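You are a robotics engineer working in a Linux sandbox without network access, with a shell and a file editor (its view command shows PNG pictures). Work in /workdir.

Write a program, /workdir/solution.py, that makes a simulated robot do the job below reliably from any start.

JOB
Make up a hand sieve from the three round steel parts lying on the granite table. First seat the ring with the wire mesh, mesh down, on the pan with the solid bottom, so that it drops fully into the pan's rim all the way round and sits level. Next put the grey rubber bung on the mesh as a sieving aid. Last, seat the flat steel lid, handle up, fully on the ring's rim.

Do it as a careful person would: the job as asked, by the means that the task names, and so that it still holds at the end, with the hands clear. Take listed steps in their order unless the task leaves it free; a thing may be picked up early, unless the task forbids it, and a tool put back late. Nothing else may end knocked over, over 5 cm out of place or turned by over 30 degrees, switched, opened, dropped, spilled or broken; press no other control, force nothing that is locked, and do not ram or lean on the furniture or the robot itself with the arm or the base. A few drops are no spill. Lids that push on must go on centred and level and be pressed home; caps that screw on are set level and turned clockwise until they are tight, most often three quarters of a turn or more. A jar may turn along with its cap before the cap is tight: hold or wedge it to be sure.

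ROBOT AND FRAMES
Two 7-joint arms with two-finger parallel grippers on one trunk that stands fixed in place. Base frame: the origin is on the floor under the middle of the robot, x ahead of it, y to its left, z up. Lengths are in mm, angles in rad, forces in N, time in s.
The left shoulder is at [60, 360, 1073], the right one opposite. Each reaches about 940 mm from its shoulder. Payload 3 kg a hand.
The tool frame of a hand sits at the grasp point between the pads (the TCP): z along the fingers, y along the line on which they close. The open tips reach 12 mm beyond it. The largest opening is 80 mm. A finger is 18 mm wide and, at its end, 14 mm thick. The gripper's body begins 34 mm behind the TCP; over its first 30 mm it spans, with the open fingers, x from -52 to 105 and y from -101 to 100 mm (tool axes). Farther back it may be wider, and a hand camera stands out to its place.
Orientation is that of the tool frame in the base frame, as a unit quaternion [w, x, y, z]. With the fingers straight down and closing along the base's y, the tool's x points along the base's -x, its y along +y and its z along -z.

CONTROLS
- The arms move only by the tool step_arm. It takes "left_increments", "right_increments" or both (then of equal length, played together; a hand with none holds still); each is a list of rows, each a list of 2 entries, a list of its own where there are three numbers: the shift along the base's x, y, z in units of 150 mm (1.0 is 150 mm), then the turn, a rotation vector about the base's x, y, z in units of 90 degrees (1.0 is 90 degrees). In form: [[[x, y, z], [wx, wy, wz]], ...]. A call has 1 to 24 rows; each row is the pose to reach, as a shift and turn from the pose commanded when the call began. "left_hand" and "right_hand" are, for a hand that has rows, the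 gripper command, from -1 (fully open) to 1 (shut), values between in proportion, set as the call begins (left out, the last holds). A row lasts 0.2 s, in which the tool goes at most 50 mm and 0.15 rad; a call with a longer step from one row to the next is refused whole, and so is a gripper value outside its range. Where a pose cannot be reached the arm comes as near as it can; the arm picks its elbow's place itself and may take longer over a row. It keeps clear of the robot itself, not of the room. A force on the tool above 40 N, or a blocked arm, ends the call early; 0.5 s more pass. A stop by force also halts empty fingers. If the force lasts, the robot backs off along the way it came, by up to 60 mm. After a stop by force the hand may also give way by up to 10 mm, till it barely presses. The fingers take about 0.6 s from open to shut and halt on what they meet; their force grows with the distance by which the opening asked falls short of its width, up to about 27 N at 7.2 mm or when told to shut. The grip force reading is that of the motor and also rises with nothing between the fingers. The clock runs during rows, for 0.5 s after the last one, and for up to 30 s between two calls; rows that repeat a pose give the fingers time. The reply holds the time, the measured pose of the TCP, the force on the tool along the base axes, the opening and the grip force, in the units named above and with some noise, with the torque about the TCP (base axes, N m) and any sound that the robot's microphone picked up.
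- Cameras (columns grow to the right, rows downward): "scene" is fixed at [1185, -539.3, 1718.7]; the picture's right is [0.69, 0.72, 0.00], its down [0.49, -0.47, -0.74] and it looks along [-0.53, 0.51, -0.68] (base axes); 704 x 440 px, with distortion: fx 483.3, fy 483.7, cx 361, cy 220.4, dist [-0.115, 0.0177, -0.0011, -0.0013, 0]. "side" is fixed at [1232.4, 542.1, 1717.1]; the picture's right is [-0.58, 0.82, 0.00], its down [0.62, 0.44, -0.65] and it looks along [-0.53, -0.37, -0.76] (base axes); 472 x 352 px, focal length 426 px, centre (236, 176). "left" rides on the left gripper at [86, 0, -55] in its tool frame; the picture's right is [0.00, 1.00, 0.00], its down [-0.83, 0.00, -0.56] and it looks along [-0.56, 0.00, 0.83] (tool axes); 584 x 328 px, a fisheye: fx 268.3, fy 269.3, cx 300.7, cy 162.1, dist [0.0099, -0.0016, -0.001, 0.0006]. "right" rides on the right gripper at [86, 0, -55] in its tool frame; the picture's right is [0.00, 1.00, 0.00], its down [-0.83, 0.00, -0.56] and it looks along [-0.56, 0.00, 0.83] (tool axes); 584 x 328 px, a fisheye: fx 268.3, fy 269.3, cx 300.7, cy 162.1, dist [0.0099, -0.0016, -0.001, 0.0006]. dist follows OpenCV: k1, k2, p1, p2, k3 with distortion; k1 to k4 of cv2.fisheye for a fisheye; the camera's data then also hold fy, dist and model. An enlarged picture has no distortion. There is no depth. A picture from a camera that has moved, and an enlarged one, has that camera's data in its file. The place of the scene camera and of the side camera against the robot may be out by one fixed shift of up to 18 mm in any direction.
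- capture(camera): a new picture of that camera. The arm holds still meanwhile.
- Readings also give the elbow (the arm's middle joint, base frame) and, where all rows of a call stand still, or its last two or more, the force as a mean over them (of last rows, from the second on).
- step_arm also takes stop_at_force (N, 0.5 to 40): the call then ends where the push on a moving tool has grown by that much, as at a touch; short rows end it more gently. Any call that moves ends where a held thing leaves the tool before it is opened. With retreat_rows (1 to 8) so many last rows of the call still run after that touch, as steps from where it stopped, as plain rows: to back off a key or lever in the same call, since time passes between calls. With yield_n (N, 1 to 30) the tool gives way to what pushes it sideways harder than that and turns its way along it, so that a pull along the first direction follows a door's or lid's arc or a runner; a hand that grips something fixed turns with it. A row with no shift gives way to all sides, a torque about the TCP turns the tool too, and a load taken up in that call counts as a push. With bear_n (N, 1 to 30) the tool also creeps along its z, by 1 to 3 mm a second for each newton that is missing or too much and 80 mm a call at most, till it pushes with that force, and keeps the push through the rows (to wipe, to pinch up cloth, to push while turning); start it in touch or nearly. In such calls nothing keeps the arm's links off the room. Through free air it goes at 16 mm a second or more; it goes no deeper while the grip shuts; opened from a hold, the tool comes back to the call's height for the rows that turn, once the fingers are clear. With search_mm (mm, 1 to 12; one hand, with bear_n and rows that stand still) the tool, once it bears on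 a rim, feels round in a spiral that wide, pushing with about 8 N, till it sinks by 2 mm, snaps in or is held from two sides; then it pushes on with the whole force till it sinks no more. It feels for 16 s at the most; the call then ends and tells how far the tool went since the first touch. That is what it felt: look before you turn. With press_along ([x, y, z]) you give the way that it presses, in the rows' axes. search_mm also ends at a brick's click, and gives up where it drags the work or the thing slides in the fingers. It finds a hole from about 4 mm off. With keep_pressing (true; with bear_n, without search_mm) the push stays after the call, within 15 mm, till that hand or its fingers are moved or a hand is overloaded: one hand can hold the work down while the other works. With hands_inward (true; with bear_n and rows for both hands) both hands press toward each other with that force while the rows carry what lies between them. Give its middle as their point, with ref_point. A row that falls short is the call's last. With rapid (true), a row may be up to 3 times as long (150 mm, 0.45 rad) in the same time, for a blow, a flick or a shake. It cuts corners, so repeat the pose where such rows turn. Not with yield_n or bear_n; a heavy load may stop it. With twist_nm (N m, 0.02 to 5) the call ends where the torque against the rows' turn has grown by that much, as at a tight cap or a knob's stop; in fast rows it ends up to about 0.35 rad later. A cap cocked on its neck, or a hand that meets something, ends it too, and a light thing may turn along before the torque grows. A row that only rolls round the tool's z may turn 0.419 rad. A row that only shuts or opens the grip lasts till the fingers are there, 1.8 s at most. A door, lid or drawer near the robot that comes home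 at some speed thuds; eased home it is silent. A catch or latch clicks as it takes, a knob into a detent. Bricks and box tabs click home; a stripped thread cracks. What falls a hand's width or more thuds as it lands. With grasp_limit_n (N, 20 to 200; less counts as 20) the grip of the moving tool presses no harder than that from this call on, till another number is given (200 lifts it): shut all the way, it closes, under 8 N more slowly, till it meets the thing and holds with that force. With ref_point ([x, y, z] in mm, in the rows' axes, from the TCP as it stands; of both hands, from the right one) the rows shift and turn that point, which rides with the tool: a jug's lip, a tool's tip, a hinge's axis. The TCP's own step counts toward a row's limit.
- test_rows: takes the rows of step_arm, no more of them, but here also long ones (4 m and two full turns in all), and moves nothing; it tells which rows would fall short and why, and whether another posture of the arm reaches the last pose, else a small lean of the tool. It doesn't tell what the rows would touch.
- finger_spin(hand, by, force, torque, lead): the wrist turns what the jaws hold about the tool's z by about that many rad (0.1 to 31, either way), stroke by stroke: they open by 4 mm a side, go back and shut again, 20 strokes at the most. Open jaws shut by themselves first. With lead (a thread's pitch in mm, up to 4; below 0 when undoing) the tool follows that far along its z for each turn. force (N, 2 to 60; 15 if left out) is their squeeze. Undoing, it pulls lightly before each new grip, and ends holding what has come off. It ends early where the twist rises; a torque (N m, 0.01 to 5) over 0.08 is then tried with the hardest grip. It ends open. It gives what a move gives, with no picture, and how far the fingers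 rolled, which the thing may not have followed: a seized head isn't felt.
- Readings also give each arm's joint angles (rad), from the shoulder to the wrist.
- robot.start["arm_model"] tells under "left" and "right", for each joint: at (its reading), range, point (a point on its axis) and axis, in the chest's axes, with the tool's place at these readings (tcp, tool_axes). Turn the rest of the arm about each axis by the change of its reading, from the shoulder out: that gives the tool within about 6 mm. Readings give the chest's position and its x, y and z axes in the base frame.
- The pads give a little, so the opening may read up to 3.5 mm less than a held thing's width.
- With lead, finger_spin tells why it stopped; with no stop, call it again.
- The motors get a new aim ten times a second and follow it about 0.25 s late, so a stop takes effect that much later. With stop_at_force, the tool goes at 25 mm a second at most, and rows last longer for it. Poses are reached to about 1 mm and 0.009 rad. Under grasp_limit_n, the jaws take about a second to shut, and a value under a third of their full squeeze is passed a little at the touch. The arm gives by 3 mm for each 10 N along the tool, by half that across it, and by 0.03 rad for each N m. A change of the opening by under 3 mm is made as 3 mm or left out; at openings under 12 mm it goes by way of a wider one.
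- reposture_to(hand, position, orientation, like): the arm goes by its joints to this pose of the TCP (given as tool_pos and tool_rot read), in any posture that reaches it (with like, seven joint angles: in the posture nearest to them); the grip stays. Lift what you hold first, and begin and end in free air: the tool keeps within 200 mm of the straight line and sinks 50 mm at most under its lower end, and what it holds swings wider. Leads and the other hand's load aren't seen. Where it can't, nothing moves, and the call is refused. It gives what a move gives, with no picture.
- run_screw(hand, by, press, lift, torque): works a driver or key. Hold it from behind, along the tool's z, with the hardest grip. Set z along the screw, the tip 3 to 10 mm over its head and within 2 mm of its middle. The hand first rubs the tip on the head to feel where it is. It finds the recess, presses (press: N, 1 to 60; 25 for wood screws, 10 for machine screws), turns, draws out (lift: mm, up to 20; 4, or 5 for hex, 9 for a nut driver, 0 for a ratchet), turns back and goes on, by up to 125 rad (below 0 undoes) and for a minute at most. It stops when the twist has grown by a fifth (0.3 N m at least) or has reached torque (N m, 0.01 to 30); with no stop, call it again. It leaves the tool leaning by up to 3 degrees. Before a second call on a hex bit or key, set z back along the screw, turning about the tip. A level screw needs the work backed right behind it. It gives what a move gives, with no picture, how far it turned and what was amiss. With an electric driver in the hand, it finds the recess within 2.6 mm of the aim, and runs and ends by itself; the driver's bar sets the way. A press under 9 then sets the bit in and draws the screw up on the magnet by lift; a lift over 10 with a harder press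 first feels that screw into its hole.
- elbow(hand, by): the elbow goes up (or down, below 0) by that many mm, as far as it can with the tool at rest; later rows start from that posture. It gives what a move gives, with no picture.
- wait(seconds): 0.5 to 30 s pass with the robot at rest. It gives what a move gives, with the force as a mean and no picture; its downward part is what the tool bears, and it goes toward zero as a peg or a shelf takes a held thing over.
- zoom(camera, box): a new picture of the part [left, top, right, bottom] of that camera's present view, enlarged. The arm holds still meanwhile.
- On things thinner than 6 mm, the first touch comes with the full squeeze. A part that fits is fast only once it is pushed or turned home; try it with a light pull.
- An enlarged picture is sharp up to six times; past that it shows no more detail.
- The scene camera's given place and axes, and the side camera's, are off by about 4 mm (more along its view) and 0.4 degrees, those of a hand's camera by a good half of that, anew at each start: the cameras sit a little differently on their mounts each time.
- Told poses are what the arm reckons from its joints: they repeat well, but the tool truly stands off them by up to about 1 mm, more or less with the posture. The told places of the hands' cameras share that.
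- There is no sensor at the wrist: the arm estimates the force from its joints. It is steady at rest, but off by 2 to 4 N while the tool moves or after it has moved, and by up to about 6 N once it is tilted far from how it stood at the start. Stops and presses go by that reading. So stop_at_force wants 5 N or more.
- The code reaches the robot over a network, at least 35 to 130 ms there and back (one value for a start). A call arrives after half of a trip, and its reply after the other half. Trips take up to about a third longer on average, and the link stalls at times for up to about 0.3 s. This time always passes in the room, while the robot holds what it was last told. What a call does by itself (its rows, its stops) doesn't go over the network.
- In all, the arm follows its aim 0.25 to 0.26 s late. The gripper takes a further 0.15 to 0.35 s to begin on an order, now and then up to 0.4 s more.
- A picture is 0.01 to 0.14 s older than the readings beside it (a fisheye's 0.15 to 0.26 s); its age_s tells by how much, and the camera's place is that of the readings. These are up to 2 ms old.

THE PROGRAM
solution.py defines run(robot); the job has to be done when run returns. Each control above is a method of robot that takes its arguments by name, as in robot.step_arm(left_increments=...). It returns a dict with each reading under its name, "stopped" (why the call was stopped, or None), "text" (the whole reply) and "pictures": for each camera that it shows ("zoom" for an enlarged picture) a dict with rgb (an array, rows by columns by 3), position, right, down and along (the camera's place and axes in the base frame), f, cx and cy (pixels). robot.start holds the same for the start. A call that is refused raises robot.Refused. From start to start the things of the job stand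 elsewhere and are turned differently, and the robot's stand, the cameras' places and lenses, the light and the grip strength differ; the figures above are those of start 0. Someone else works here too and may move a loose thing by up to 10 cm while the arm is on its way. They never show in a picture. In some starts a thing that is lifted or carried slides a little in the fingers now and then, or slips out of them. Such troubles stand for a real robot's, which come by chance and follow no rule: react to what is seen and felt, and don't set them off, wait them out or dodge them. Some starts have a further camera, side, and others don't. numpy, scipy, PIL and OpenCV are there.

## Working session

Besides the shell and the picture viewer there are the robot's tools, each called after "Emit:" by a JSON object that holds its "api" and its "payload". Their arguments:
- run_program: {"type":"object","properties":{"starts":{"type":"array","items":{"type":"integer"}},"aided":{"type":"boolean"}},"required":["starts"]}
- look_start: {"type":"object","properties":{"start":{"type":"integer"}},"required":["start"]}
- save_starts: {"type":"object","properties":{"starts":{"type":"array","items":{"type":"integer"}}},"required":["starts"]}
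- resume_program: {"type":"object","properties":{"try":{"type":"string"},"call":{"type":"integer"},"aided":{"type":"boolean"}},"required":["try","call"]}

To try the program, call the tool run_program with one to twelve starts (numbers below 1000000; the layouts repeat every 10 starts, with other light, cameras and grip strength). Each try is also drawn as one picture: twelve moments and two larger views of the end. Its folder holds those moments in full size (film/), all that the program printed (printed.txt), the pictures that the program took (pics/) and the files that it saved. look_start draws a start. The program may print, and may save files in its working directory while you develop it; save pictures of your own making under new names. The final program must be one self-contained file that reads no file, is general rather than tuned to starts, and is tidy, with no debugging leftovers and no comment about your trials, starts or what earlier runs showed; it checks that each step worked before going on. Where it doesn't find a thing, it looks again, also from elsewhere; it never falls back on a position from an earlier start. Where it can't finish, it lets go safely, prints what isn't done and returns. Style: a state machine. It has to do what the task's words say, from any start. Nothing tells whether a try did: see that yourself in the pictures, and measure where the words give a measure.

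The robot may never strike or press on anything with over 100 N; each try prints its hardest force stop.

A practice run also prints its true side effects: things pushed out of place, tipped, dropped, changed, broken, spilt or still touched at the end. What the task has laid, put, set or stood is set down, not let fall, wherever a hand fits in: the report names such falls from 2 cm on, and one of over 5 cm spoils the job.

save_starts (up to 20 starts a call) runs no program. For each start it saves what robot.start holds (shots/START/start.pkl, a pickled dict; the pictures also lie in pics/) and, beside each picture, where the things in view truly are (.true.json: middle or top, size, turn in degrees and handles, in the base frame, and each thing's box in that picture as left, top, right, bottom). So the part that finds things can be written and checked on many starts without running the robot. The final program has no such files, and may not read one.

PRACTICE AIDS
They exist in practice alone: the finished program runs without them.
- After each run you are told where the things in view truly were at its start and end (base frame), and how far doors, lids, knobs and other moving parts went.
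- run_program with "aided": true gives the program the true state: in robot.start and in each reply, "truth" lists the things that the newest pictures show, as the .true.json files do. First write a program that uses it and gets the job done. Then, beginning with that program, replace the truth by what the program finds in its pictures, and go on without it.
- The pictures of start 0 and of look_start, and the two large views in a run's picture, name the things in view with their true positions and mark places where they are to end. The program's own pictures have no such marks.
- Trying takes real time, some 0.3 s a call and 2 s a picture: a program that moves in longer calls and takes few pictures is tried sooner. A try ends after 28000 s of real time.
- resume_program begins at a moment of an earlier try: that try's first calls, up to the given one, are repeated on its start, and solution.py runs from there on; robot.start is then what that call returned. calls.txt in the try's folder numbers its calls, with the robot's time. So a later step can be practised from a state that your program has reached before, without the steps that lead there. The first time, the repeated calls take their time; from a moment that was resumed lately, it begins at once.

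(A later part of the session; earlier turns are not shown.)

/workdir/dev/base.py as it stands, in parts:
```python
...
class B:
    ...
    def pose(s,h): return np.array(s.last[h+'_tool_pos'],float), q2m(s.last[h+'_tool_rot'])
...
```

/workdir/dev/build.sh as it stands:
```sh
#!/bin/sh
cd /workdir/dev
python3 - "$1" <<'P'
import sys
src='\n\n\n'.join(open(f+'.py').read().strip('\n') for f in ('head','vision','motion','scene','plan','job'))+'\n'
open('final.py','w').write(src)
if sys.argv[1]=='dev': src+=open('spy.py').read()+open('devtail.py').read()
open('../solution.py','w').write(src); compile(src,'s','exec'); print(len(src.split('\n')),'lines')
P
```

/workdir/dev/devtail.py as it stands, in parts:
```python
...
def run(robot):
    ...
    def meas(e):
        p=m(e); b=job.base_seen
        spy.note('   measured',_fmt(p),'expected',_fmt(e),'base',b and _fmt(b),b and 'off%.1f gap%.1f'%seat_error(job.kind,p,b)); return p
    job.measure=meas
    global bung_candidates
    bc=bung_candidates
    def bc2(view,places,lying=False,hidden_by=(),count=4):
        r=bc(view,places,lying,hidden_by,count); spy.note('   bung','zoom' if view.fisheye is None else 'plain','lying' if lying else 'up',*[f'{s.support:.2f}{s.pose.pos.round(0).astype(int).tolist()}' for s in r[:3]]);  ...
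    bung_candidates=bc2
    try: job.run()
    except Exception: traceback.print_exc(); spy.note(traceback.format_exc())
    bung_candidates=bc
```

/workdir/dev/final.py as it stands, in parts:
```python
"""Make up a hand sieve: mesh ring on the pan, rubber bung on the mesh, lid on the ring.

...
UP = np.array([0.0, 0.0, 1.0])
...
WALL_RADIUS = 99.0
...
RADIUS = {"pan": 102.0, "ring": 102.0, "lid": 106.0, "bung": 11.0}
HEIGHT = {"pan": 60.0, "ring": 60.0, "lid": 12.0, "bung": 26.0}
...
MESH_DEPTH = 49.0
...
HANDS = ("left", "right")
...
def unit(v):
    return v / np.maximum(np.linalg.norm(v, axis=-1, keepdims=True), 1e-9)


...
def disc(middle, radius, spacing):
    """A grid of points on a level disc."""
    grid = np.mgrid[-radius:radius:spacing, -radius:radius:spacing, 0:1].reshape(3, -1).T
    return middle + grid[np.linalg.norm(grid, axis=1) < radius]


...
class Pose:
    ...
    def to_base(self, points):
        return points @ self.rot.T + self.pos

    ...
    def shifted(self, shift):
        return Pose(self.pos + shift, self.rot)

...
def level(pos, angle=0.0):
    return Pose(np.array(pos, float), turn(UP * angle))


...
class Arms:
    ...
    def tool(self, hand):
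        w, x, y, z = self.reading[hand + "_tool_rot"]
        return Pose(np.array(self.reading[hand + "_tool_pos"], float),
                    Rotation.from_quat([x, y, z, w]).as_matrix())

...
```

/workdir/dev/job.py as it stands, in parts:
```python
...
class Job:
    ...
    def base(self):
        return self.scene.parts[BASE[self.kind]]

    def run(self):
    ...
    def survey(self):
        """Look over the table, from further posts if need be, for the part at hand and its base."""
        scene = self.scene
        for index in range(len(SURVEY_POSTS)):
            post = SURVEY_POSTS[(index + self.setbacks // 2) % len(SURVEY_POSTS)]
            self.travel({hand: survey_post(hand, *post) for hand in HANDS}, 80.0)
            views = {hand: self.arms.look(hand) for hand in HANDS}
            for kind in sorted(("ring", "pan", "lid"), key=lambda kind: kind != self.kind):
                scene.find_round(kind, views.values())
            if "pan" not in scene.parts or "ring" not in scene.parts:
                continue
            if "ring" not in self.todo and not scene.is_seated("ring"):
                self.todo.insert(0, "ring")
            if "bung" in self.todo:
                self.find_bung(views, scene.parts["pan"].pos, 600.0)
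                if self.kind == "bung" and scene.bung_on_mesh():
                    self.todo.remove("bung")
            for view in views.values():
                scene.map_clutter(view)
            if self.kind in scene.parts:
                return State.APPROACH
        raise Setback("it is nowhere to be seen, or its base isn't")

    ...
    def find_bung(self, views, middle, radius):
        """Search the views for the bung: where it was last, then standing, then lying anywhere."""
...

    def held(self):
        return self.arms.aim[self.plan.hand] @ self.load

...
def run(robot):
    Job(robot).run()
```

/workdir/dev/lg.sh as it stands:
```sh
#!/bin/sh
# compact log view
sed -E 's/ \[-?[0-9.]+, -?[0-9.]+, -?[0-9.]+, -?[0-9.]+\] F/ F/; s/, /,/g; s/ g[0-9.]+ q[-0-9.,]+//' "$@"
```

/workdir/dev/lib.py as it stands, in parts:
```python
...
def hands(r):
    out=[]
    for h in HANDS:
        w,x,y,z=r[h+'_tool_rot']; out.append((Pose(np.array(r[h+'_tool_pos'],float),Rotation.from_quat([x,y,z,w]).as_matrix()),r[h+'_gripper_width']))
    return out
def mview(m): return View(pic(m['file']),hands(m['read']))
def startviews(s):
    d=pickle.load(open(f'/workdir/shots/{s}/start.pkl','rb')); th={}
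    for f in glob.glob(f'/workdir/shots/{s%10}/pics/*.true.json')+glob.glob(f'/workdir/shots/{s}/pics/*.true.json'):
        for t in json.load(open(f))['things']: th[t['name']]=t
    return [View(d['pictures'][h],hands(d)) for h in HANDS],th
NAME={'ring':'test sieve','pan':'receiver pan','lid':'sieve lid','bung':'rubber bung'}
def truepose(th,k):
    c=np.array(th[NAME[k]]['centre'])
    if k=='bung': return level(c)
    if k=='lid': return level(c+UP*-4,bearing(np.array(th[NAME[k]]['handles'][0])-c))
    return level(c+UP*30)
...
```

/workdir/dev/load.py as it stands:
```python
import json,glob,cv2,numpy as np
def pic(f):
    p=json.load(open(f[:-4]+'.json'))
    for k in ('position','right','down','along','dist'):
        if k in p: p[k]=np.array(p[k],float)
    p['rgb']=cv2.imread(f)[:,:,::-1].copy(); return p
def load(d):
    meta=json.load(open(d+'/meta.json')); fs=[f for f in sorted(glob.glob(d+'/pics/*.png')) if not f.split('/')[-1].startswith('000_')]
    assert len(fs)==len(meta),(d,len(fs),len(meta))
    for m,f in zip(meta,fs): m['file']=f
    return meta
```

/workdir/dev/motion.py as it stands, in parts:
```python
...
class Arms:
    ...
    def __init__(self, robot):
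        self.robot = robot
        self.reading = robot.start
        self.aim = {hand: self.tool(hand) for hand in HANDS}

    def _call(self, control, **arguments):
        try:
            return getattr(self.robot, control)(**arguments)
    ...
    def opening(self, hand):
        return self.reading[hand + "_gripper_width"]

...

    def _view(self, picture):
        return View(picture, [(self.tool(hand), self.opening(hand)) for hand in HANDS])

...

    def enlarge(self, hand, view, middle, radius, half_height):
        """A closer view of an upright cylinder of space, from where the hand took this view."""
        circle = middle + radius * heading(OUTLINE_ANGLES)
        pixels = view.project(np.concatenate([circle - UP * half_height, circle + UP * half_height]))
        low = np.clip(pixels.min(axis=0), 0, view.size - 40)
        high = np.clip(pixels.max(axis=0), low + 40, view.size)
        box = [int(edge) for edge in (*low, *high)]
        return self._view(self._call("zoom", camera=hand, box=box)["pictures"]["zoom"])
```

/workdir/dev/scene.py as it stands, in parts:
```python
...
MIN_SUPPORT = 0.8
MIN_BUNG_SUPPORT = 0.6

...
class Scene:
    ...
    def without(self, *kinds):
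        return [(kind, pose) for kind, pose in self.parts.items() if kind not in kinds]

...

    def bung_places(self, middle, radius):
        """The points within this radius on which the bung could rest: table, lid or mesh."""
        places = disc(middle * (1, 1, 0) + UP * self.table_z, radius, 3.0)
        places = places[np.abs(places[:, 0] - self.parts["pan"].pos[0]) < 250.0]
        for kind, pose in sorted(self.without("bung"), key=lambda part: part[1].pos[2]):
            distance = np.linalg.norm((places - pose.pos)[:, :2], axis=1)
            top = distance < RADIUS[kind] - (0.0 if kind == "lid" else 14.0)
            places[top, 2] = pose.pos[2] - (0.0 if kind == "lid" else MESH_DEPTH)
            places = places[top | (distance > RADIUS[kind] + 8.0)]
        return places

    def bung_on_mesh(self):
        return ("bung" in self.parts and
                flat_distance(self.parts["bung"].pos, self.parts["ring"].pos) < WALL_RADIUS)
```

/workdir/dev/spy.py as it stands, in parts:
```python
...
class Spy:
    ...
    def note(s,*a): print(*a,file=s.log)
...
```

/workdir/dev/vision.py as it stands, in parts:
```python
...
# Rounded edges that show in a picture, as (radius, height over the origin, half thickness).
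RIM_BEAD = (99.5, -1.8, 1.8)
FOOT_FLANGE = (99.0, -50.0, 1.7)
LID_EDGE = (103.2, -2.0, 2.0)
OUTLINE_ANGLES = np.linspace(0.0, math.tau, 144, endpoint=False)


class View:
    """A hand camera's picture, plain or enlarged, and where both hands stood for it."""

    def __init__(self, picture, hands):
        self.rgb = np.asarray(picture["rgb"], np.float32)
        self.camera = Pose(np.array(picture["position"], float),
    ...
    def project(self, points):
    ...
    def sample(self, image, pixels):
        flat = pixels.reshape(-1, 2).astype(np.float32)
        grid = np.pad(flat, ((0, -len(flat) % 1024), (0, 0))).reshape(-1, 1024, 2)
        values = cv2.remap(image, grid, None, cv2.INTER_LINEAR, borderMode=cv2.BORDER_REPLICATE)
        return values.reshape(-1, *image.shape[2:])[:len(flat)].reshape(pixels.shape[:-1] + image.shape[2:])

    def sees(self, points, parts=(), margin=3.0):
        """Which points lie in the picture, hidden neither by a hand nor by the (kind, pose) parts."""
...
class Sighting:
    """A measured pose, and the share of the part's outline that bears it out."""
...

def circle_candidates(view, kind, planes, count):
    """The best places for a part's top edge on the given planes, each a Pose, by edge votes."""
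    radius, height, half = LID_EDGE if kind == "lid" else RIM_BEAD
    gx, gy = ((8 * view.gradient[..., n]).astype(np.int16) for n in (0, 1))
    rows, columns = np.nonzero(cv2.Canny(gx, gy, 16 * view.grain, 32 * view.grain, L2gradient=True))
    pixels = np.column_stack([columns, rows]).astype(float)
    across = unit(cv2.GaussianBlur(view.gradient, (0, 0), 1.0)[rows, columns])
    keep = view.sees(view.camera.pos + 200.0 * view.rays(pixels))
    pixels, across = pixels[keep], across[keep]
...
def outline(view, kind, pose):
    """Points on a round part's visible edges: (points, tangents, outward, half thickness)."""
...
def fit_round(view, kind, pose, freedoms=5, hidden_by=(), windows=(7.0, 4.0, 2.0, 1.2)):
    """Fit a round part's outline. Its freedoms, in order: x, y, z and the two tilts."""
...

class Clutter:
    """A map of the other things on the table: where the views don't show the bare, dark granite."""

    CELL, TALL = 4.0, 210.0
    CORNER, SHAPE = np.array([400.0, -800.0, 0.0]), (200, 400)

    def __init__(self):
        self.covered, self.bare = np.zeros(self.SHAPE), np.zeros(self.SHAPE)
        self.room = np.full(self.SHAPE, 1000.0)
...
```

View /workdir/v/e.png

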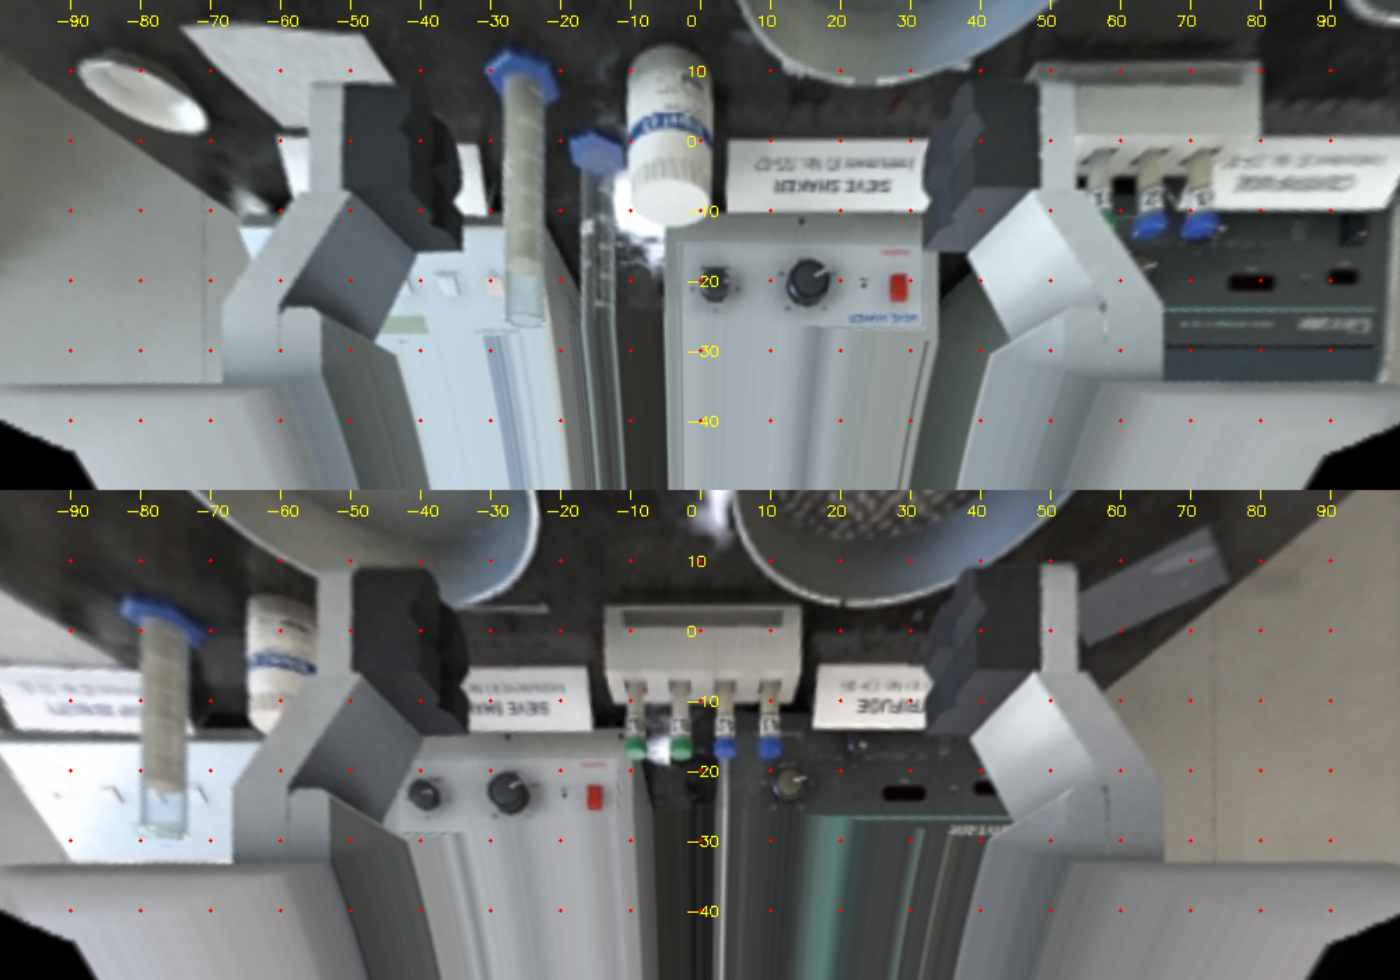

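```bash
cd /workdir/dev; python3 - <<'E'
v=open('vision.py').read()
v=v.replace('''OUTLINE_ANGLES = np.linspace(0.0, math.tau, 144, endpoint=False)
''','''OUTLINE_ANGLES = np.linspace(0.0, math.tau, 144, endpoint=False)

# A finger's edges as its hand's camera sees them: from, to (tool frame, y from the pad's face),
# and whether the edge runs along the dark pad.
FINGER_EDGES = (((9.0, 9.6, 8.0), (9.0, 9.6, -5.0), True), ((8.0, 8.7, -6.5), (-7.0, 8.7, -6.5), True),
                ((9.0, 14.2, 8.0), (9.0, 14.2, -5.0), False), ((9.0, 3.0, 9.0), (9.0, 13.5, 9.0), False),
                ((9.0, 15.3, -8.0), (9.0, 25.5, -23.0), False), ((9.0, 9.6, -8.0), (9.0, 17.4, -22.0), False))
''')
v=v.replace('''def circle_candidates(''','''def mount_error(view, tool, opening):
    """How far the camera truly sits from its given place, in its own axes, by its hand's fingers."""
    shares = np.linspace(0.0, 1.0, 8)[:, None]
    edges = np.array([(np.array(first) * (1 - shares) + np.array(last) * shares + (0.0, opening / 2, 0.0))
                      * (1, side, 1) for first, last, _ in FINGER_EDGES for side in (-1, 1)])
    on_pad = np.repeat([pad for _, _, pad in FINGER_EDGES], 2)
    pixels = view.project(tool.to_base(edges))
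    pads = view.project(tool.to_base(np.array([(9.0, side * opening / 2, 0.0) for side in (-1, 1)])))
    across = unit(pixels[:, -1:] - pixels[:, :1])[..., ::-1] * (1, -1)
    across *= np.sign(((pixels[:, :1] - np.tile(pads, (len(FINGER_EDGES), 1))[:, None]) * across).sum(
        axis=-1, keepdims=True))
    best = np.zeros(3)
    for step, count in (0.7, 14), (0.15, 5):
        trials = best + step * np.mgrid[-count:count + 1, -count:count + 1, -count:count + 1].reshape(3, -1).T * (1, 1, 2)
        points = tool.to_base(edges) - (trials @ view.camera.rot.T)[:, None, None]
        gradient = (view.sample(view.gradient, view.project(points)) * across).sum(axis=-1)
        rise = gradient / (np.abs(gradient) + 8.0 * view.grain)
        scores = np.where(on_pad, 2.0 * rise.mean(axis=2), np.abs(rise).mean(axis=2)).mean(axis=1)
        best = trials[np.argmax(scores)]
    return best, float(scores.max())


def circle_candidates(''')
open('vision.py','w').write(v)
E
cat > t6.py <<'E'
from lib import *
rows=[]
for s in range(20):
    V,th=startviews(s); line=f'{s:2d}'
    for h,(v,ks) in enumerate(zip(V,(('ring','pan'),('pan','lid')))):
        t=time.time(); d,sc=mount_error(v,*v.hands[h]); t=time.time()-t
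        v.camera=v.camera.shifted(v.camera.rot@d)
        line+=f' | {d.round(1)} s{sc:.2f}'
        for k in ks:
            tp=truepose(th,k); f=fit_round(v,k,tp,3,windows=(10,7,4,2,1.2))
            e=(f.pose.pos-tp.pos); line+=f' {k}{e.round(0).astype(int)}'
            ray=tp.pos-v.camera.pos; rows.append((k,e@v.camera.rot,e@unit(ray),np.linalg.norm(ray),d))
    print(line)
print(t)
for k in ('ring','pan','lid'):
    R=[r for r in rows if r[0]==k]; E=np.array([r[1] for r in R]); a=np.array([r[2] for r in R])
    print(k,'cam-frame mean',E.mean(0).round(1),'sd',E.std(0).round(1),'along ray',a.mean().round(2),a.std().round(2),'range',np.mean([r[3] for r in R]).round(0))
D=np.array([r[4] for r in rows]); print(D.mean(0),D.std(0))
E
python3 t6.py
```

```text
 0 | [-0.3  1.5  5. ] s0.95 ring[-3  0  3] pan[-1  2  2] | [-0.8  0.8  6.7] s0.80 pan[-1 -2  2] lid[-2  3  5]
 1 | [-1.5  0.8 -1.1] s0.84 ring[-4  1  4] pan[2 4 1] | [ 2.2  0.7 -1.7] s0.96 pan[-1 -2  2] lid[-3  0  5]
 2 | [ 0.4  0.5 -4.5] s0.88 ring[-2 -1  4] pan[-2  1  1] | [-0.3  3.2 -2.5] s0.82 pan[-1 -2  2] lid[-4  1  5]
 3 | [1.  1.4 1.1] s0.86 ring[-4  0  3] pan[-2  2  2] | [-1.   2.4 -6.7] s0.96 pan[-1 -1  3] lid[-3  4  6]
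 4 | [ 2.2 -0.8 -2.2] s0.95 ring[-2 -3  3] pan[-3 -1  3] | [-1.4  0.2 -4.2] s0.87 pan[-2 -2  2] lid[-6  1  3]
 5 | [-0.5  1.2 -2.5] s0.96 ring[-3 -1  3] pan[-2  1  2] | [2.2 0.5 1.7] s0.94 pan[-1 -3  2] lid[0 0 4]
 6 | [ 0.8 -0.4 -0.3] s0.94 ring[-2 -2  2] pan[-3 -1  3] | [-1.1  0.7  3.4] s0.93 pan[-3 -2  2] lid[-4  1  5]
 7 | [-2.4 -1.  -1.7] s0.88 ring[-2 -2  3] pan[-1  0  2] | [1.2 0.2 1.1] s0.91 pan[-1 -2  2] lid[-3  0  5]
 8 | [1.2 3.6 1.1] s0.98 ring[-3  0  2] pan[-2  1  1] | [ 0.3  1.2 -2.8] s1.00 pan[-1 -2  3] lid[-3  0  3]
 9 | [ 0.3 -1.1 -0.8] s1.02 ring[-1 -3  3] pan[-3 -1  3] | [1.4 3.1 4.2] s0.97 pan[-2 -3  3] lid[-4  1  4]
10 | [2.9 0.  2.5] s0.91 ring[-3  0  4] pan[0 2 2] | [ 0.7  1.  -4.2] s0.93 pan[0 0 2] lid[-2  4  6]
11 | [0.3 2.4 3.4] s0.85 ring[-3  0  4] pan[0 2 1] | [-0.5 -0.8  0. ] s0.93 pan[ 0 -2  0] lid[-5  1  6]
12 | [ 0.5  0.3 -0.8] s0.89 ring[-1 -3  5] pan[0 0 4] | [-1.8  0.2 -3.4] s0.94 pan[ 0 -1  3] lid[-1  3  7]
13 | [ 0.2 -1.4  0.8] s1.00 ring[-3  0  2] pan[-2  2  2] | [-1.5  1.  -2.2] s0.96 pan[-1  0  2] lid[0 2 4]
14 | [ 1.9 -1.9 -5.9] s0.88 ring[-1 -2  4] pan[-1  0  4] | [ 1.1 -0.3 -0.6] s0.90 pan[-1 -1  3] lid[-3  1  4]
15 | [-0.2 -0.7  9.2] s0.79 ring[-1 -2  4] pan[-1  0  4] | [ 0.7 -0.4 -0.8] s0.92 pan[-3 -1  2] lid[-4  1  4]
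16 | [ 0.8 -1.9 -0.3] s0.84 ring[-2  0  3] pan[-1  0  2] | [-0.4 -0.7  1.1] s0.88 pan[-3 -3  1] lid[-5 -1  4]
17 | [0.4 3.6 2.3] s0.93 ring[-2 -2  2] pan[-2  0  2] | [-0.3 -0.5 -3.1] s0.92 pan[ 0 -2  3] lid[-2  1  5]
18 | [-0.5 -2.2  1.4] s0.90 ring[-2 -1  3] pan[0 0 3] | [ 1.2  2.4 -2.2] s0.92 pan[-1 -2  3] lid[-1  0  4]
19 | [ 1.2  0.2 -4.2] s1.02 ring[-2 -2  4] pan[-2  0  4] | [ 0.8  0.2 -1.7] s1.03 pan[-2 -1  5] lid[-3  3  3]
0.21149921417236328
ring cam-frame mean [-1.2  0.  -4. ] sd [1.1 0.9 0.5] along ray -4.0 0.48 range 440.0
pan cam-frame mean [-0.5  0.3 -2.7] sd [1.5 0.9 1. ] along ray -2.87 0.83 range 480.0
lid cam-frame mean [ 1.3  0.3 -5.4] sd [1.3 1.5 1.1] along ray -5.54 1.08 range 497.0
[ 0.29375  0.47875 -0.385  ] [1.21223902 1.47651987 3.28812637]
```

```bash
cd /workdir/dev; cat > cal.py <<'E'
from lib import *
def tpose(t,k):
    c=np.array(t[NAME[k]]['centre']); return level(c+UP*(-4 if k=='lid' else 30))
def collect(runs):
    D=[]
    for r in runs:
        d=glob.glob(f'/workdir/runs/{r:03d}_*')[0]; M=load(d); s=int(d.split('start')[1]); dl={}
        for m in M:
            if m['cam'] not in HANDS: continue
            v=mview(m); h=HANDS.index(m['cam'])
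            if m['cam'] not in dl and m['kind']=='capture': dl[m['cam']]=mount_error(v,*v.hands[h])[0]
            if m['cam'] not in dl: continue
            v.camera=v.camera.shifted(v.camera.rot@dl[m['cam']])
            P={k:tpose(m['truth'],k) for k in ('pan','ring','lid') if NAME[k] in m['truth'] and m['truth'][NAME[k]]['tilt']<2}
            for k,p in P.items():
                hid=[(q,x) for q,x in P.items() if q!=k and x.pos[2]>p.pos[2]]
                pts=outline(v,k,p)[0][:144]
                if v.sees(pts,hid).mean()>0.7 and unit(p.pos-v.camera.pos)@v.camera.axis>0.7: D.append((r,m['tag'],m['kind'],k,v,p,hid))
            if len(D)>400: break
    return D
def report(D,verbose=False):
    G={}
    for r,tag,kind,k,v,p,hid in D:
        f=fit_round(v,k,p,5,hid)
        if f.support<0.7: continue
        ray=p.pos-v.camera.pos; e=f.pose.pos-p.pos
        G.setdefault((k,kind,int(np.linalg.norm(ray)>280)),[]).append((e@unit(ray),np.linalg.norm(ray),*(e@v.camera.rot),f.support,math.degrees(f.pose.tilt),math.degrees(f.pose.axis@unit(ray*(1,1,0)))))
    for key in sorted(G):
        a=np.array(G[key]); print(key,len(a),'along %.1f sd %.1f range %.0f cam(%.1f %.1f %.1f) sup %.2f/%.2f tilt %.2f away %.2f'%(a[:,0].mean(),a[:,0].std(),*a[:,1:6].mean(0),a[:,5].min(),*a[:,6:].mean(0)))
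if __name__=='__main__': report(collect([int(x) for x in sys.argv[1:]]))
E
python3 cal.py 7 9 10
```

```text
('lid', 'capture', 0) 1 along -5.0 sd 0.0 range 267 cam(1.7 -1.6 -4.8) sup 0.90/0.90 tilt 0.73 away 0.73
('lid', 'capture', 1) 39 along -5.7 sd 0.9 range 439 cam(-0.3 -1.5 -5.7) sup 1.00/0.97 tilt 0.88 away 0.28
('pan', 'capture', 1) 8 along -4.1 sd 0.7 range 444 cam(-0.5 0.1 -4.3) sup 0.99/0.97 tilt 0.63 away 0.60
('pan', 'zoom', 1) 2 along -6.5 sd 0.4 range 431 cam(0.8 0.8 -6.5) sup 1.00/1.00 tilt 0.29 away 0.09
('ring', 'capture', 0) 3 along -2.5 sd 0.2 range 185 cam(0.5 0.9 -2.6) sup 1.00/1.00 tilt 0.15 away -0.13
('ring', 'capture', 1) 52 along -5.9 sd 1.4 range 399 cam(-0.4 0.1 -5.4) sup 0.89/0.72 tilt 0.53 away 0.35
('ring', 'zoom', 1) 12 along -5.6 sd 0.8 range 388 cam(0.6 -0.2 -5.6) sup 0.95/0.90 tilt 0.56 away 0.35
```

```bash
cd /workdir/dev; python3 - <<'E'
v=open('vision.py').read()
v=v.replace('RIM_BEAD = (99.5, -1.8, 1.8)','RIM_BEAD = (100.8, -1.8, 1.8)').replace('FOOT_FLANGE = (99.0, -50.0, 1.7)','FOOT_FLANGE = (100.6, -50.3, 1.7)').replace('LID_EDGE = (103.2, -2.0, 2.0)','LID_EDGE = (104.4, -2.0, 2.0)')
v=v.replace('''class Clutter:''','''def patch_on_mesh(view, ring):
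    """The smoothest bung-sized patch on the ring's mesh, and how much smoother than the weave it is."""
    middles = ring.to_base(disc(UP * (HEIGHT["bung"] / 2 - MESH_DEPTH), WALL_RADIUS - 12.0, 3.0))
    middles = middles[view.sees(middles, [("ring", ring)], margin=8.0)]
    behind = view.camera.pos + (middles - view.camera.pos) * (
        (ring.pos[2] - MESH_DEPTH - view.camera.pos[2]) / (middles[:, 2:] - view.camera.pos[2]))
    middles = middles[np.linalg.norm((behind - ring.pos)[:, :2], axis=1) < WALL_RADIUS - 12.0]
    if len(middles) < 200:
        return Sighting(ring, 0.0)
    pixels_per_mm = np.linalg.norm(np.diff(view.project(ring.pos + np.outer((0, 1), view.camera.rot[:, 0])), axis=0))
    smooth = cv2.GaussianBlur(view.grey, (0, 0), 0.7 * pixels_per_mm)
    detail = np.hypot(*np.gradient(smooth)) / (smooth + 10.0)
    patch = disc(np.zeros(3), 8.0, 1.0)[:, :2] * pixels_per_mm
    roughness = np.median(view.sample(detail, view.project(middles)[:, None] + patch), axis=1)
    return Sighting(level(middles[np.argmin(roughness)]), 1.0 - roughness.min() / np.median(roughness))


class Clutter:''')
open('vision.py','w').write(v)
E
cat > t7.py <<'E'
from cal import *
for r,tag,kind,k,v,p,hid in collect([int(x) for x in sys.argv[1:]]):
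    if k=='ring' and (kind=='zoom' or 'survey' not in tag):
        s=patch_on_mesh(v,fit_round(v,k,p,5).pose); print(r,tag,kind,f'{s.support:.2f}',s.pose.pos.round())
for r,i in ((10,15),(10,16),(10,17),(10,19)):
    m=load(glob.glob(f'/workdir/runs/{r:03d}_*')[0])[i]; v=mview(m); v.camera=v.camera.shifted(v.camera.axis*8)
    s=patch_on_mesh(v,tpose(m['truth'],'ring')); print(r,i,f'{s.support:.2f}',s.pose.pos.round(),m['truth']['rubber bung']['centre'])
E
python3 t7.py 7 9 10; python3 cal.py 7 9 10
```

```text
7 ringpre capture 0.47 [666. 266. 895.]
7 ringhover zoom 0.26 [626.  -9. 968.]
7 ringdown zoom 0.25 [628.  -8. 946.]
7 ringseated zoom 0.27 [624. -13. 945.]
9 ring.approach capture 0.52 [620. 335. 895.]
9 ring.sight capture 0.00 [ 659.  180. 1009.]
9 ring.align zoom 0.30 [648. -83. 975.]
9 ring.align zoom 0.29 [622. -16. 977.]
9 ring.align zoom 0.29 [ 732. -108.  958.]
9 ring.seat zoom 0.30 [655. -88. 946.]
9 ring.verify zoom 0.34 [628.  -8. 945.]
9 bung.sight capture 0.29 [ 665. -110.  947.]
9 bung.verify capture 0.71 [689. -29. 947.]
9 bung.verify capture 0.57 [682. -48. 944.]
10 ring.approach capture 0.59 [653. 405. 895.]
10 ring.sight capture 0.00 [ 756.  320. 1012.]
10 ring.align zoom 0.23 [817.  30. 975.]
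10 ring.align zoom 0.27 [807.  32. 962.]
10 ring.seat zoom 0.26 [740.  68. 948.]
10 ring.verify zoom 0.29 [810.  30. 947.]
10 bung.sight capture 0.35 [849.  69. 947.]
10 bung.verify capture 0.66 [741.  93. 948.]
10 bung.verify capture 0.52 [735.  77. 947.]
10 15 0.93 [747.  73. 946.] [741.0, 84.0, 947.0]
10 16 0.94 [744. 100. 946.] [741.0, 84.0, 947.0]
10 17 0.94 [744.  97. 946.] [741.0, 84.0, 947.0]
10 19 0.93 [747.  73. 946.] [741.0, 84.0, 947.0]
('lid', 'capture', 0) 1 along -2.0 sd 0.0 range 267 cam(-0.1 -1.1 -2.5) sup 0.90/0.90 tilt 0.73 away 0.73
('lid', 'capture', 1) 39 along -1.1 sd 1.1 range 439 cam(-1.2 -1.2 -1.3) sup 1.00/0.97 tilt 0.87 away 0.27
('pan', 'capture', 1) 8 along 2.0 sd 0.9 range 444 cam(-0.5 0.2 1.1) sup 0.99/0.97 tilt 0.55 away 0.52
('pan', 'zoom', 1) 2 along -0.6 sd 0.3 range 431 cam(0.8 -0.1 -0.6) sup 1.00/1.00 tilt 0.29 away 0.02
('ring', 'capture', 0) 3 along -0.1 sd 0.3 range 185 cam(-0.8 0.9 -0.6) sup 1.00/1.00 tilt 0.15 away -0.12
('ring', 'capture', 1) 52 along -0.7 sd 1.5 range 399 cam(-0.0 0.5 -1.1) sup 0.90/0.72 tilt 0.51 away 0.32
('ring', 'zoom', 1) 12 along -0.5 sd 0.7 range 388 cam(0.7 -0.3 -0.4) sup 0.95/0.90 tilt 0.54 away 0.29
```

```bash
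cd /workdir/dev; python3 - <<'E'
m=open('motion.py').read()
m=m.replace('''        self.aim = {hand: self.tool(hand) for hand in HANDS}

    def _call''','''        self.aim = {hand: self.tool(hand) for hand in HANDS}
        self.mount_errors = {hand: [] for hand in HANDS}

    def _call''')
old=m[m.index('    def _view(self'):m.index('    def enlarge(')]
new='''    def _view(self, hand, picture, calibrate=False):
        """The picture as a View, with the camera put where it truly sits on its mount."""
        view, errors = View(picture, [(self.tool(h), self.opening(h)) for h in HANDS]), self.mount_errors[hand]
        if calibrate:
            errors.append(mount_error(view, self.tool(hand), self.opening(hand)))
        if errors:
            view.camera = view.camera.shifted(view.camera.rot @ max(errors, key=lambda e: e[1])[0])
        return view

    def look(self, hand):
        picture = self._call("capture", camera=hand)["pictures"][hand]
        return self._view(hand, picture, calibrate=self.opening(hand) > 75.0)

'''
m=m.replace(old,new).replace('return self._view(self._call("zoom"','return self._view(hand, self._call("zoom"')
open('motion.py','w').write(m)

s=open('scene.py').read()
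i=s.index('    def bung_places(')
s=s[:i]+'''    def bung_places(self, middle, radius):
        """The points within this radius on which the bung could rest: on the table or the lid."""
        places = disc(middle * (1, 1, 0) + UP * self.table_z, radius, 3.0)
        places = places[np.abs(places[:, 0] - self.parts["pan"].pos[0]) < 250.0]
        for kind, pose in self.without("bung"):
            distance = np.linalg.norm((places - pose.pos)[:, :2], axis=1)
            if kind == "lid":
                places[distance < RADIUS[kind], 2] = pose.pos[2]
            else:
                places = places[distance > RADIUS[kind] + 8.0]
        return places
'''
s=s.replace('MIN_BUNG_SUPPORT = 0.6','MIN_BUNG_SUPPORT = 0.65\nMIN_PATCH_SUPPORT = 0.6')
open('scene.py','w').write(s)

j=open('job.py').read()
j=j.replace('''            if "bung" in self.todo:
                self.find_bung(views, scene.parts["pan"].pos, 600.0)
                if self.kind == "bung" and scene.bung_on_mesh():
                    self.todo.remove("bung")
''','''            if self.kind == "bung" and self.bung_on_mesh(views):
                self.todo.remove("bung")
            if "bung" in self.todo:
                self.find_bung(views, scene.parts["pan"].pos, 600.0)
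''')
j=j.replace('''            views = {hand: self.arms.look(hand) for hand in HANDS}
            if not (self.find_bung(views, self.base.pos, WALL_RADIUS) and scene.bung_on_mesh()):
''','''            if not self.bung_on_mesh({hand: self.arms.look(hand) for hand in HANDS}):
''')
j=j.replace('''    def held(self):''','''    def bung_on_mesh(self, views):
        ring = self.scene.parts["ring"]
        for hand, view in views.items():
            patch = patch_on_mesh(self.arms.enlarge(hand, view, ring.pos - UP * 25.0, RADIUS["ring"], 25.0), ring)
            if patch.support >= MIN_PATCH_SUPPORT:
                self.scene.parts["bung"] = patch.pose
                return True
        return False

    def held(self):''')
open('job.py','w').write(j)
d=open('devtail.py').read()
d=d.replace('''    try: job.run()''','''    global patch_on_mesh,mount_error
    pm,me=patch_on_mesh,mount_error
    def pm2(v,r):
        s=pm(v,r); spy.note(f'   patch {s.support:.2f}',s.pose.pos.round()); return s
    def me2(*a):
        r=me(*a); spy.note('   mount',r[0].round(1),f'{r[1]:.2f}'); return r
    patch_on_mesh,mount_error=pm2,me2
    try: job.run()''').replace('''    bung_candidates=bc
''','''    bung_candidates=bc; patch_on_mesh,mount_error=pm,me
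''')
open('devtail.py','w').write(d)
E
./build.sh dev
```

```text
1388 lines
```

Emit:
{"api": "run_program", "payload": {"starts": [0,6,7], "aided": true}}

```text
start 0: the program ran to its end; ended at 291 s after 186 calls; force stops 0; side effects: none; picture: runs/011_start0/film.png
truly, at the start (base frame, mm): test sieve middle [724.0, 441.0, 900.0], turned 1.0 degrees; pan sieve rim top [777.0, 91.0, 922.0], turned 143.0 degrees; rubber bung middle [673.0, -115.0, 883.0], turned -97.0 degrees; sieve lid middle [728.0, -375.0, 886.0], turned -168.0 degrees; 850 micron sieve rim top [724.0, 441.0, 922.0], turned -83.0 degrees; receiver pan middle [777.0, 91.0, 900.0], turned 163.0 degrees; screw cap middle [938.0, -120.0, 965.0], turned -97.0 degrees; sample jar middle [938.0, -120.0, 920.0], turned -97.0 degrees; measuring cylinder middle [935.0, -240.0, 970.0], turned -86.0 degrees; lab spoon middle [920.0, 45.0, 872.0], turned -92.0 degrees
truly, at the end (base frame, mm): test sieve middle [722.0, 444.0, 900.0], turned 0.0 degrees; pan sieve rim top [777.0, 91.0, 922.0], turned 143.0 degrees; rubber bung middle [673.0, -115.0, 883.0], turned -97.0 degrees; sieve lid middle [728.0, -375.0, 886.0], turned -168.0 degrees; 850 micron sieve rim top [722.0, 444.0, 922.0], turned -84.0 degrees; receiver pan middle [777.0, 91.0, 900.0], turned 163.0 degrees; measuring cylinder middle [935.0, -240.0, 970.0], turned -86.0 degrees; screw cap middle [938.0, -120.0, 965.0], turned -97.0 degrees; centrifuge tube middle [945.0, 239.0, 934.0], turned -92.0 degrees; centrifuge tube middle [945.0, 197.0, 934.0], turned -87.0 degrees; centrifuge tube middle [945.0, 281.0, 934.0], turned -98.0 degrees; centrifuge tube middle [945.0, 323.0, 934.0], turned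 -93.0 degrees; tube rack middle [945.0, 260.0, 900.0], turned -90.0 degrees; sample jar middle [938.0, -120.0, 920.0], turned -97.0 degrees
truly, parts that move: blue pedestal top drawer slides from 0 (shut) to 400 (open) mm: 0 at the start, 0 to 0 on the way, 0 at the end; centrifuge start button slides from 0 (shut) to 2 (open) mm: -0 at the start, -0 to -0 on the way, -0 at the end; centrifuge timer knob turns from 0 (shut) to 120 (open) degrees: 0 at the start, 0 to 0 on the way, 0 at the end; blue pedestal second drawer slides from 0 (shut) to 400 (open) mm: 0 at the start, 0 to 0 on the way, 0 at the end; centrifuge speed knob turns from 0 (shut) to 210 (open) degrees: 0 at the start, 0 to 0 on the way, 0 at the end; sieve shaker power switch turns from -7 (shut) to 7 (open) degrees: -7 at the start, -7 to -7 on the way, -7 at the end; centrifuge power switch turns from -7 (shut) to 7 (open) degrees: -7 at the start, -7 to -7 on the way, -7 at the end
Setback with the ring (align): repeated corrections did not settle it
Setback with the ring (align): repeated corrections did not settle it
Setback with the ring (align): repeated corrections did not settle it
Not done: seat the mesh ring on the pan; put the bung on the mesh; seat the lid on the ring

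start 6: the program ran to its end; ended at 258 s after 180 calls; force stops 0; side effects: none; picture: runs/011_start6/film.png
truly, at the start (base frame, mm): test sieve middle [740.0, 274.0, 900.0], turned 90.0 degrees; pan sieve rim top [758.0, 41.0, 922.0], turned 160.0 degrees; rubber bung middle [847.0, -120.0, 883.0], turned -18.0 degrees; sieve lid middle [739.0, -317.0, 886.0], turned -24.0 degrees; 850 micron sieve rim top [740.0, 274.0, 922.0], turned 6.0 degrees; receiver pan middle [758.0, 41.0, 900.0], turned -180.0 degrees; centrifuge tube middle [945.0, 281.0, 934.0], turned -98.0 degrees; centrifuge tube middle [945.0, 323.0, 934.0], turned -93.0 degrees; centrifuge tube middle [945.0, 239.0, 934.0], turned -92.0 degrees; screw cap middle [938.0, -120.0, 965.0], turned -97.0 degrees; centrifuge tube middle [945.0, 197.0, 934.0], turned -87.0 degrees
truly, at the end (base frame, mm): test sieve middle [759.0, 281.0, 900.0], turned 103.0 degrees; pan sieve rim top [758.0, 41.0, 922.0], turned 160.0 degrees; rubber bung middle [847.0, -120.0, 883.0], turned -18.0 degrees; sieve lid middle [739.0, -317.0, 886.0], turned -24.0 degrees; 850 micron sieve rim top [759.0, 281.0, 922.0], turned 19.0 degrees; receiver pan middle [758.0, 41.0, 900.0], turned -180.0 degrees; measuring cylinder middle [935.0, -240.0, 970.0], turned -86.0 degrees; screw cap middle [938.0, -120.0, 965.0], turned -97.0 degrees; centrifuge tube middle [945.0, 239.0, 934.0], turned -92.0 degrees; centrifuge tube middle [945.0, 197.0, 934.0], turned -87.0 degrees; centrifuge tube middle [945.0, 281.0, 934.0], turned -98.0 degrees; centrifuge tube middle [945.0, 323.0, 934.0], turned -93.0 degrees; tube rack middle [945.0, 260.0, 900.0], turned -90.0 degrees; sample jar middle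 [938.0, -120.0, 920.0], turned -97.0 degrees
truly, parts that move: blue pedestal top drawer slides from 0 (shut) to 400 (open) mm: 0 at the start, 0 to 0 on the way, 0 at the end; centrifuge speed knob turns from 0 (shut) to 210 (open) degrees: 0 at the start, 0 to 0 on the way, 0 at the end; centrifuge timer knob turns from 0 (shut) to 120 (open) degrees: 0 at the start, 0 to 0 on the way, 0 at the end; blue pedestal second drawer slides from 0 (shut) to 400 (open) mm: 0 at the start, 0 to 0 on the way, 0 at the end; sieve shaker power switch turns from -7 (shut) to 7 (open) degrees: -7 at the start, -7 to -7 on the way, -7 at the end; centrifuge start button slides from 0 (shut) to 2 (open) mm: -0 at the start, -0 to -0 on the way, -0 at the end
Setback with the ring (align): repeated corrections did not settle it
Setback with the ring (align): repeated corrections did not settle it
Setback with the ring (align): repeated corrections did not settle it
Not done: seat the mesh ring on the pan; put the bung on the mesh; seat the lid on the ring

start 7: the program ran to its end; ended at 190 s after 122 calls; force stops 0; side effects: none; picture: runs/011_start7/film.png
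truly, at the start (base frame, mm): test sieve middle [675.0, 390.0, 900.0], turned -79.0 degrees; pan sieve rim top [720.0, 70.0, 922.0], turned 160.0 degrees; rubber bung middle [649.0, -66.0, 883.0], turned -119.0 degrees; sieve lid middle [694.0, -255.0, 886.0], turned 175.0 degrees; 850 micron sieve rim top [675.0, 390.0, 922.0], turned -163.0 degrees; receiver pan middle [720.0, 70.0, 900.0], turned 180.0 degrees; screw cap middle [888.0, -70.0, 965.0], turned -97.0 degrees
truly, at the end (base frame, mm): test sieve middle [694.0, 395.0, 900.0], turned -67.0 degrees; pan sieve rim top [720.0, 70.0, 922.0], turned 160.0 degrees; rubber bung middle [649.0, -66.0, 883.0], turned -119.0 degrees; sieve lid middle [694.0, -255.0, 886.0], turned 175.0 degrees; 850 micron sieve rim top [694.0, 395.0, 922.0], turned -151.0 degrees; receiver pan middle [720.0, 70.0, 900.0], turned 180.0 degrees; measuring cylinder middle [885.0, -190.0, 970.0], turned -86.0 degrees; centrifuge tube middle [895.0, 247.0, 934.0], turned -87.0 degrees; centrifuge tube middle [895.0, 289.0, 934.0], turned -92.0 degrees; screw cap middle [888.0, -70.0, 965.0], turned -97.0 degrees; centrifuge tube middle [895.0, 331.0, 934.0], turned -98.0 degrees; centrifuge tube middle [895.0, 373.0, 934.0], turned -93.0 degrees; tube rack middle [895.0, 310.0, 900.0], turned -90.0 degrees; sample jar middle [888.0, -70.0, 920.0], turned -97.0 degrees; lab spoon middle [870.0, 94.0, 872.0], turned -92.0 degrees; lint free wipe middle [891.0, -364.0, 871.0], its own corners [[945.0, -299.0, 871.0], [847.0, -299.0, 871.0], [839.0, -427.0, 872.0], [937.0, -428.0, 871.0]], 100% lying open
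truly, parts that move: blue pedestal top drawer slides from 0 (shut) to 400 (open) mm: 0 at the start, 0 to 0 on the way, 0 at the end; centrifuge timer knob turns from 0 (shut) to 120 (open) degrees: 0 at the start, 0 to 0 on the way, 0 at the end; blue pedestal second drawer slides from 0 (shut) to 400 (open) mm: 0 at the start, 0 to 0 on the way, 0 at the end; centrifuge speed knob turns from 0 (shut) to 210 (open) degrees: 0 at the start, 0 to 0 on the way, 0 at the end; sieve shaker power switch turns from -7 (shut) to 7 (open) degrees: -7 at the start, -7 to -7 on the way, -7 at the end; centrifuge start button slides from 0 (shut) to 2 (open) mm: -0 at the start, -0 to -0 on the way, -0 at the end; centrifuge power switch turns from -7 (shut) to 7 (open) degrees: -7 at the start, -7 to -7 on the way, -7 at the end
Setback with the ring (align): repeated corrections did not settle it
Setback with the ring (grasp): stopped in row 7 (left hand): the held thing left the tool; the commanded pose is now the measured one
Setback with the ring (align): repeated corrections did not settle it
Not done: seat the mesh ring on the pan; put the bung on the mesh; seat the lid on the ring
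```

```bash
cd /workdir; dev/lg.sh runs/011_start0/log.txt | cut -c1-150 | grep -v '^==' | sed -n 1,50p
```

```text
#1 t2.6 left n10 [599.6,230.0,1186.8] F[1.3,0.9,-1.2] w80.0 
#1 t2.6 right n10 [599.4,-229.8,1186.0] F[-1.0,-0.8,0.3] w80.0 
#2 capture left pic0 ring.survey sieve[724,441,900]t0 bung[673,-115,883]t0 lid[728,-375,886]t0 pan[777,91,900]t0
   mount [-0.5  1.7  5. ] 0.95
#3 capture right pic1 ring.survey sieve[724,441,900]t0 bung[673,-115,883]t0 lid[728,-375,886]t0 pan[777,91,900]t0
   mount [-1.   1.1  6.7] 0.91
   bung plain up 0.84[841,254,884] 0.65[674,-117,884] 0.64[1008,172,884]
   bung plain up 0.87[673,-116,884] 0.54[943,-246,884] 0.51[1012,-253,884]
#4 zoom right pic2 ring.survey sieve[724,441,900]t0 bung[673,-115,883]t0 lid[728,-375,886]t0 pan[777,91,900]t0
   bung zoom up 0.90[673,-116,884]
   bung zoom lying 0.47[673,-116,881]
   scene z870.9 ring(723.3,442.1,930.9|0.0,0.0) pan(779.2,90.5,930.1|0.0,0.0) lid(727.1,-375.8,882.9|0.0,0.0) bung(672.9,-115.5,883.9|0.0,0.0)
#5 t10.4 left n20 [674.5,528.0,1001.1] F[-0.3,1.0,-1.3] w35.4 
#5 t10.4 right n20 [688.6,-79.5,1221.0] F[1.5,1.2,0.2] w36.0 
#6 capture left pic3 ring.approach sieve[724,441,900]t0 bung[673,-115,883]t0 lid[728,-375,886]t0 pan[777,91,900]t0
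   scene z871.1 ring(725.3,440.8,931.1|0.0,0.0) pan(779.2,90.5,930.1|0.0,0.0) lid(727.1,-375.8,882.9|0.0,0.0) bung(672.9,-115.5,883.9|0.0,0.0)
   plan left (675.8,526.5,911.1|0.0,0.0) (753.5,186.1,962.1|0.0,0.0) roll60,74
#7 t12.0 left n3 [675.7,527.1,956.4] F[0.0,2.1,-2.0] w35.4 
#8 t14.2 left n8 [675.7,526.2,917.2] F[1.8,1.4,-0.9] w35.4 
#9 t15.8 left n5 [676.2,526.8,911.0] F[0.9,0.9,-1.4] w35.4 
#10 t17.6 left n4 [676.3,526.8,911.0] F[1.4,0.9,-0.3] w3.8 
#11 t20.2 left n10 [675.6,526.3,991.7] F[0.6,1.0,-6.1] w3.8 
#12 t23.2 left n12 [726.4,408.2,991.9] F[0.9,0.9,-5.2] w3.8 
#13 capture right pic4 ring.sight sieve[756,315,981]t0 bung[673,-115,883]t0 lid[728,-375,886]t0 pan[777,91,900]t0
#14 zoom right pic5 ring.sight sieve[756,315,981]t0 bung[673,-115,883]t0 lid[728,-375,886]t0 pan[777,91,900]t0
#15 t27.7 left n18 [752.5,190.4,992.9] F[2.1,1.9,-3.5] w3.8 
   scene z870.9 ring(751.9,312.8,1012.1|0.0,0.0) pan(778.2,94.2,930.9|0.0,0.0) lid(727.1,-375.8,882.9|0.0,0.0) bung(672.9,-115.5,883.9|0.0,0.0)
#16 zoom right pic6 ring.align sieve[782,97,982]t0 bung[673,-115,883]t0 lid[728,-375,886]t0 pan[777,91,900]t0
   measured (781.7,97.9,1012.5|0.4,-0.2) expected (778.2,94.2,1012.9|0.0,0.0) base (777.1,92.7,930.9|-0.0,-0.3) off7.2 gap30.3
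#17 t29.0 left n3 [747.9,184.2,976.0] F[0.5,1.6,-5.4] w3.8 
#18 zoom right pic7 ring.align sieve[777,91,965]t1 bung[673,-115,883]t0 lid[728,-375,886]t0 pan[777,91,900]t0
   measured (777.6,92.2,995.5|0.0,-0.4) expected (777.1,92.4,995.9|-0.0,-0.3) base None None
#19 t30.1 left n2 [747.9,184.3,993.0] F[1.2,1.2,-3.1] w3.8 
#20 t33.5 left n14 [721.2,408.8,992.9] F[1.8,2.4,-6.1] w3.8 
#21 capture right pic8 ring.sight sieve[750,316,981]t0 bung[673,-115,883]t0 lid[728,-375,886]t0 pan[777,91,900]t0
#22 zoom right pic9 ring.sight sieve[750,315,981]t0 bung[673,-115,883]t0 lid[728,-375,886]t0 pan[777,91,900]t0
#23 t38.1 left n18 [752.0,190.1,992.1] F[0.7,0.1,-5.0] w3.8 
   scene z870.1 ring(750.9,316.5,1012.1|0.5,-0.3) pan(778.2,94.0,930.1|0.0,0.0) lid(727.1,-375.8,882.9|0.0,0.0) bung(672.9,-115.5,883.9|0.0,0.0)
#24 zoom right pic10 ring.align sieve[782,97,980]t0 bung[673,-115,883]t0 lid[728,-375,886]t0 pan[777,91,900]t0
   measured (782.1,97.9,1011.2|0.7,-0.4) expected (782.2,97.6,1011.3|0.5,-0.3) base (777.2,92.7,930.8|0.0,-0.3) off7.5 gap29.6
#25 t39.4 left n3 [747.8,184.6,975.8] F[0.8,1.7,-5.5] w3.8 
#26 zoom right pic11 ring.align sieve[778,91,965]t1 bung[673,-115,883]t0 lid[728,-375,886]t0 pan[777,91,900]t0
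   measured (777.5,92.9,995.8|-0.1,-0.2) expected (777.2,92.4,995.8|0.0,-0.3) base None None
#27 t40.5 left n2 [747.8,183.9,991.6] F[1.8,2.1,-4.4] w3.8 
#28 t43.9 left n14 [720.8,407.8,992.1] F[0.3,1.4,-4.4] w3.8 
#29 capture right pic12 ring.sight sieve[750,314,981]t0 bung[673,-115,883]t0 lid[728,-375,886]t0 pan[777,91,900]t0
#30 zoom right pic13 ring.sight sieve[750,314,981]t0 bung[673,-115,883]t0 lid[728,-375,886]t0 pan[777,91,900]t0
#31 t48.5 left n18 [752.5,189.4,990.7] F[0.5,2.3,-4.0] w3.8 
   scene z869.3 ring(750.9,316.3,1011.1|0.6,-0.3) pan(778.3,93.7,929.3|0.0,0.0) lid(727.1,-375.8,882.9|0.0,0.0) bung(672.9,-115.5,883.9|0.0,0.0)
#32 zoom right pic14 ring.align sieve[782,96,979]t1 bung[673,-115,883]t0 lid[728,-375,886]t0 pan[777,91,900]t0
```

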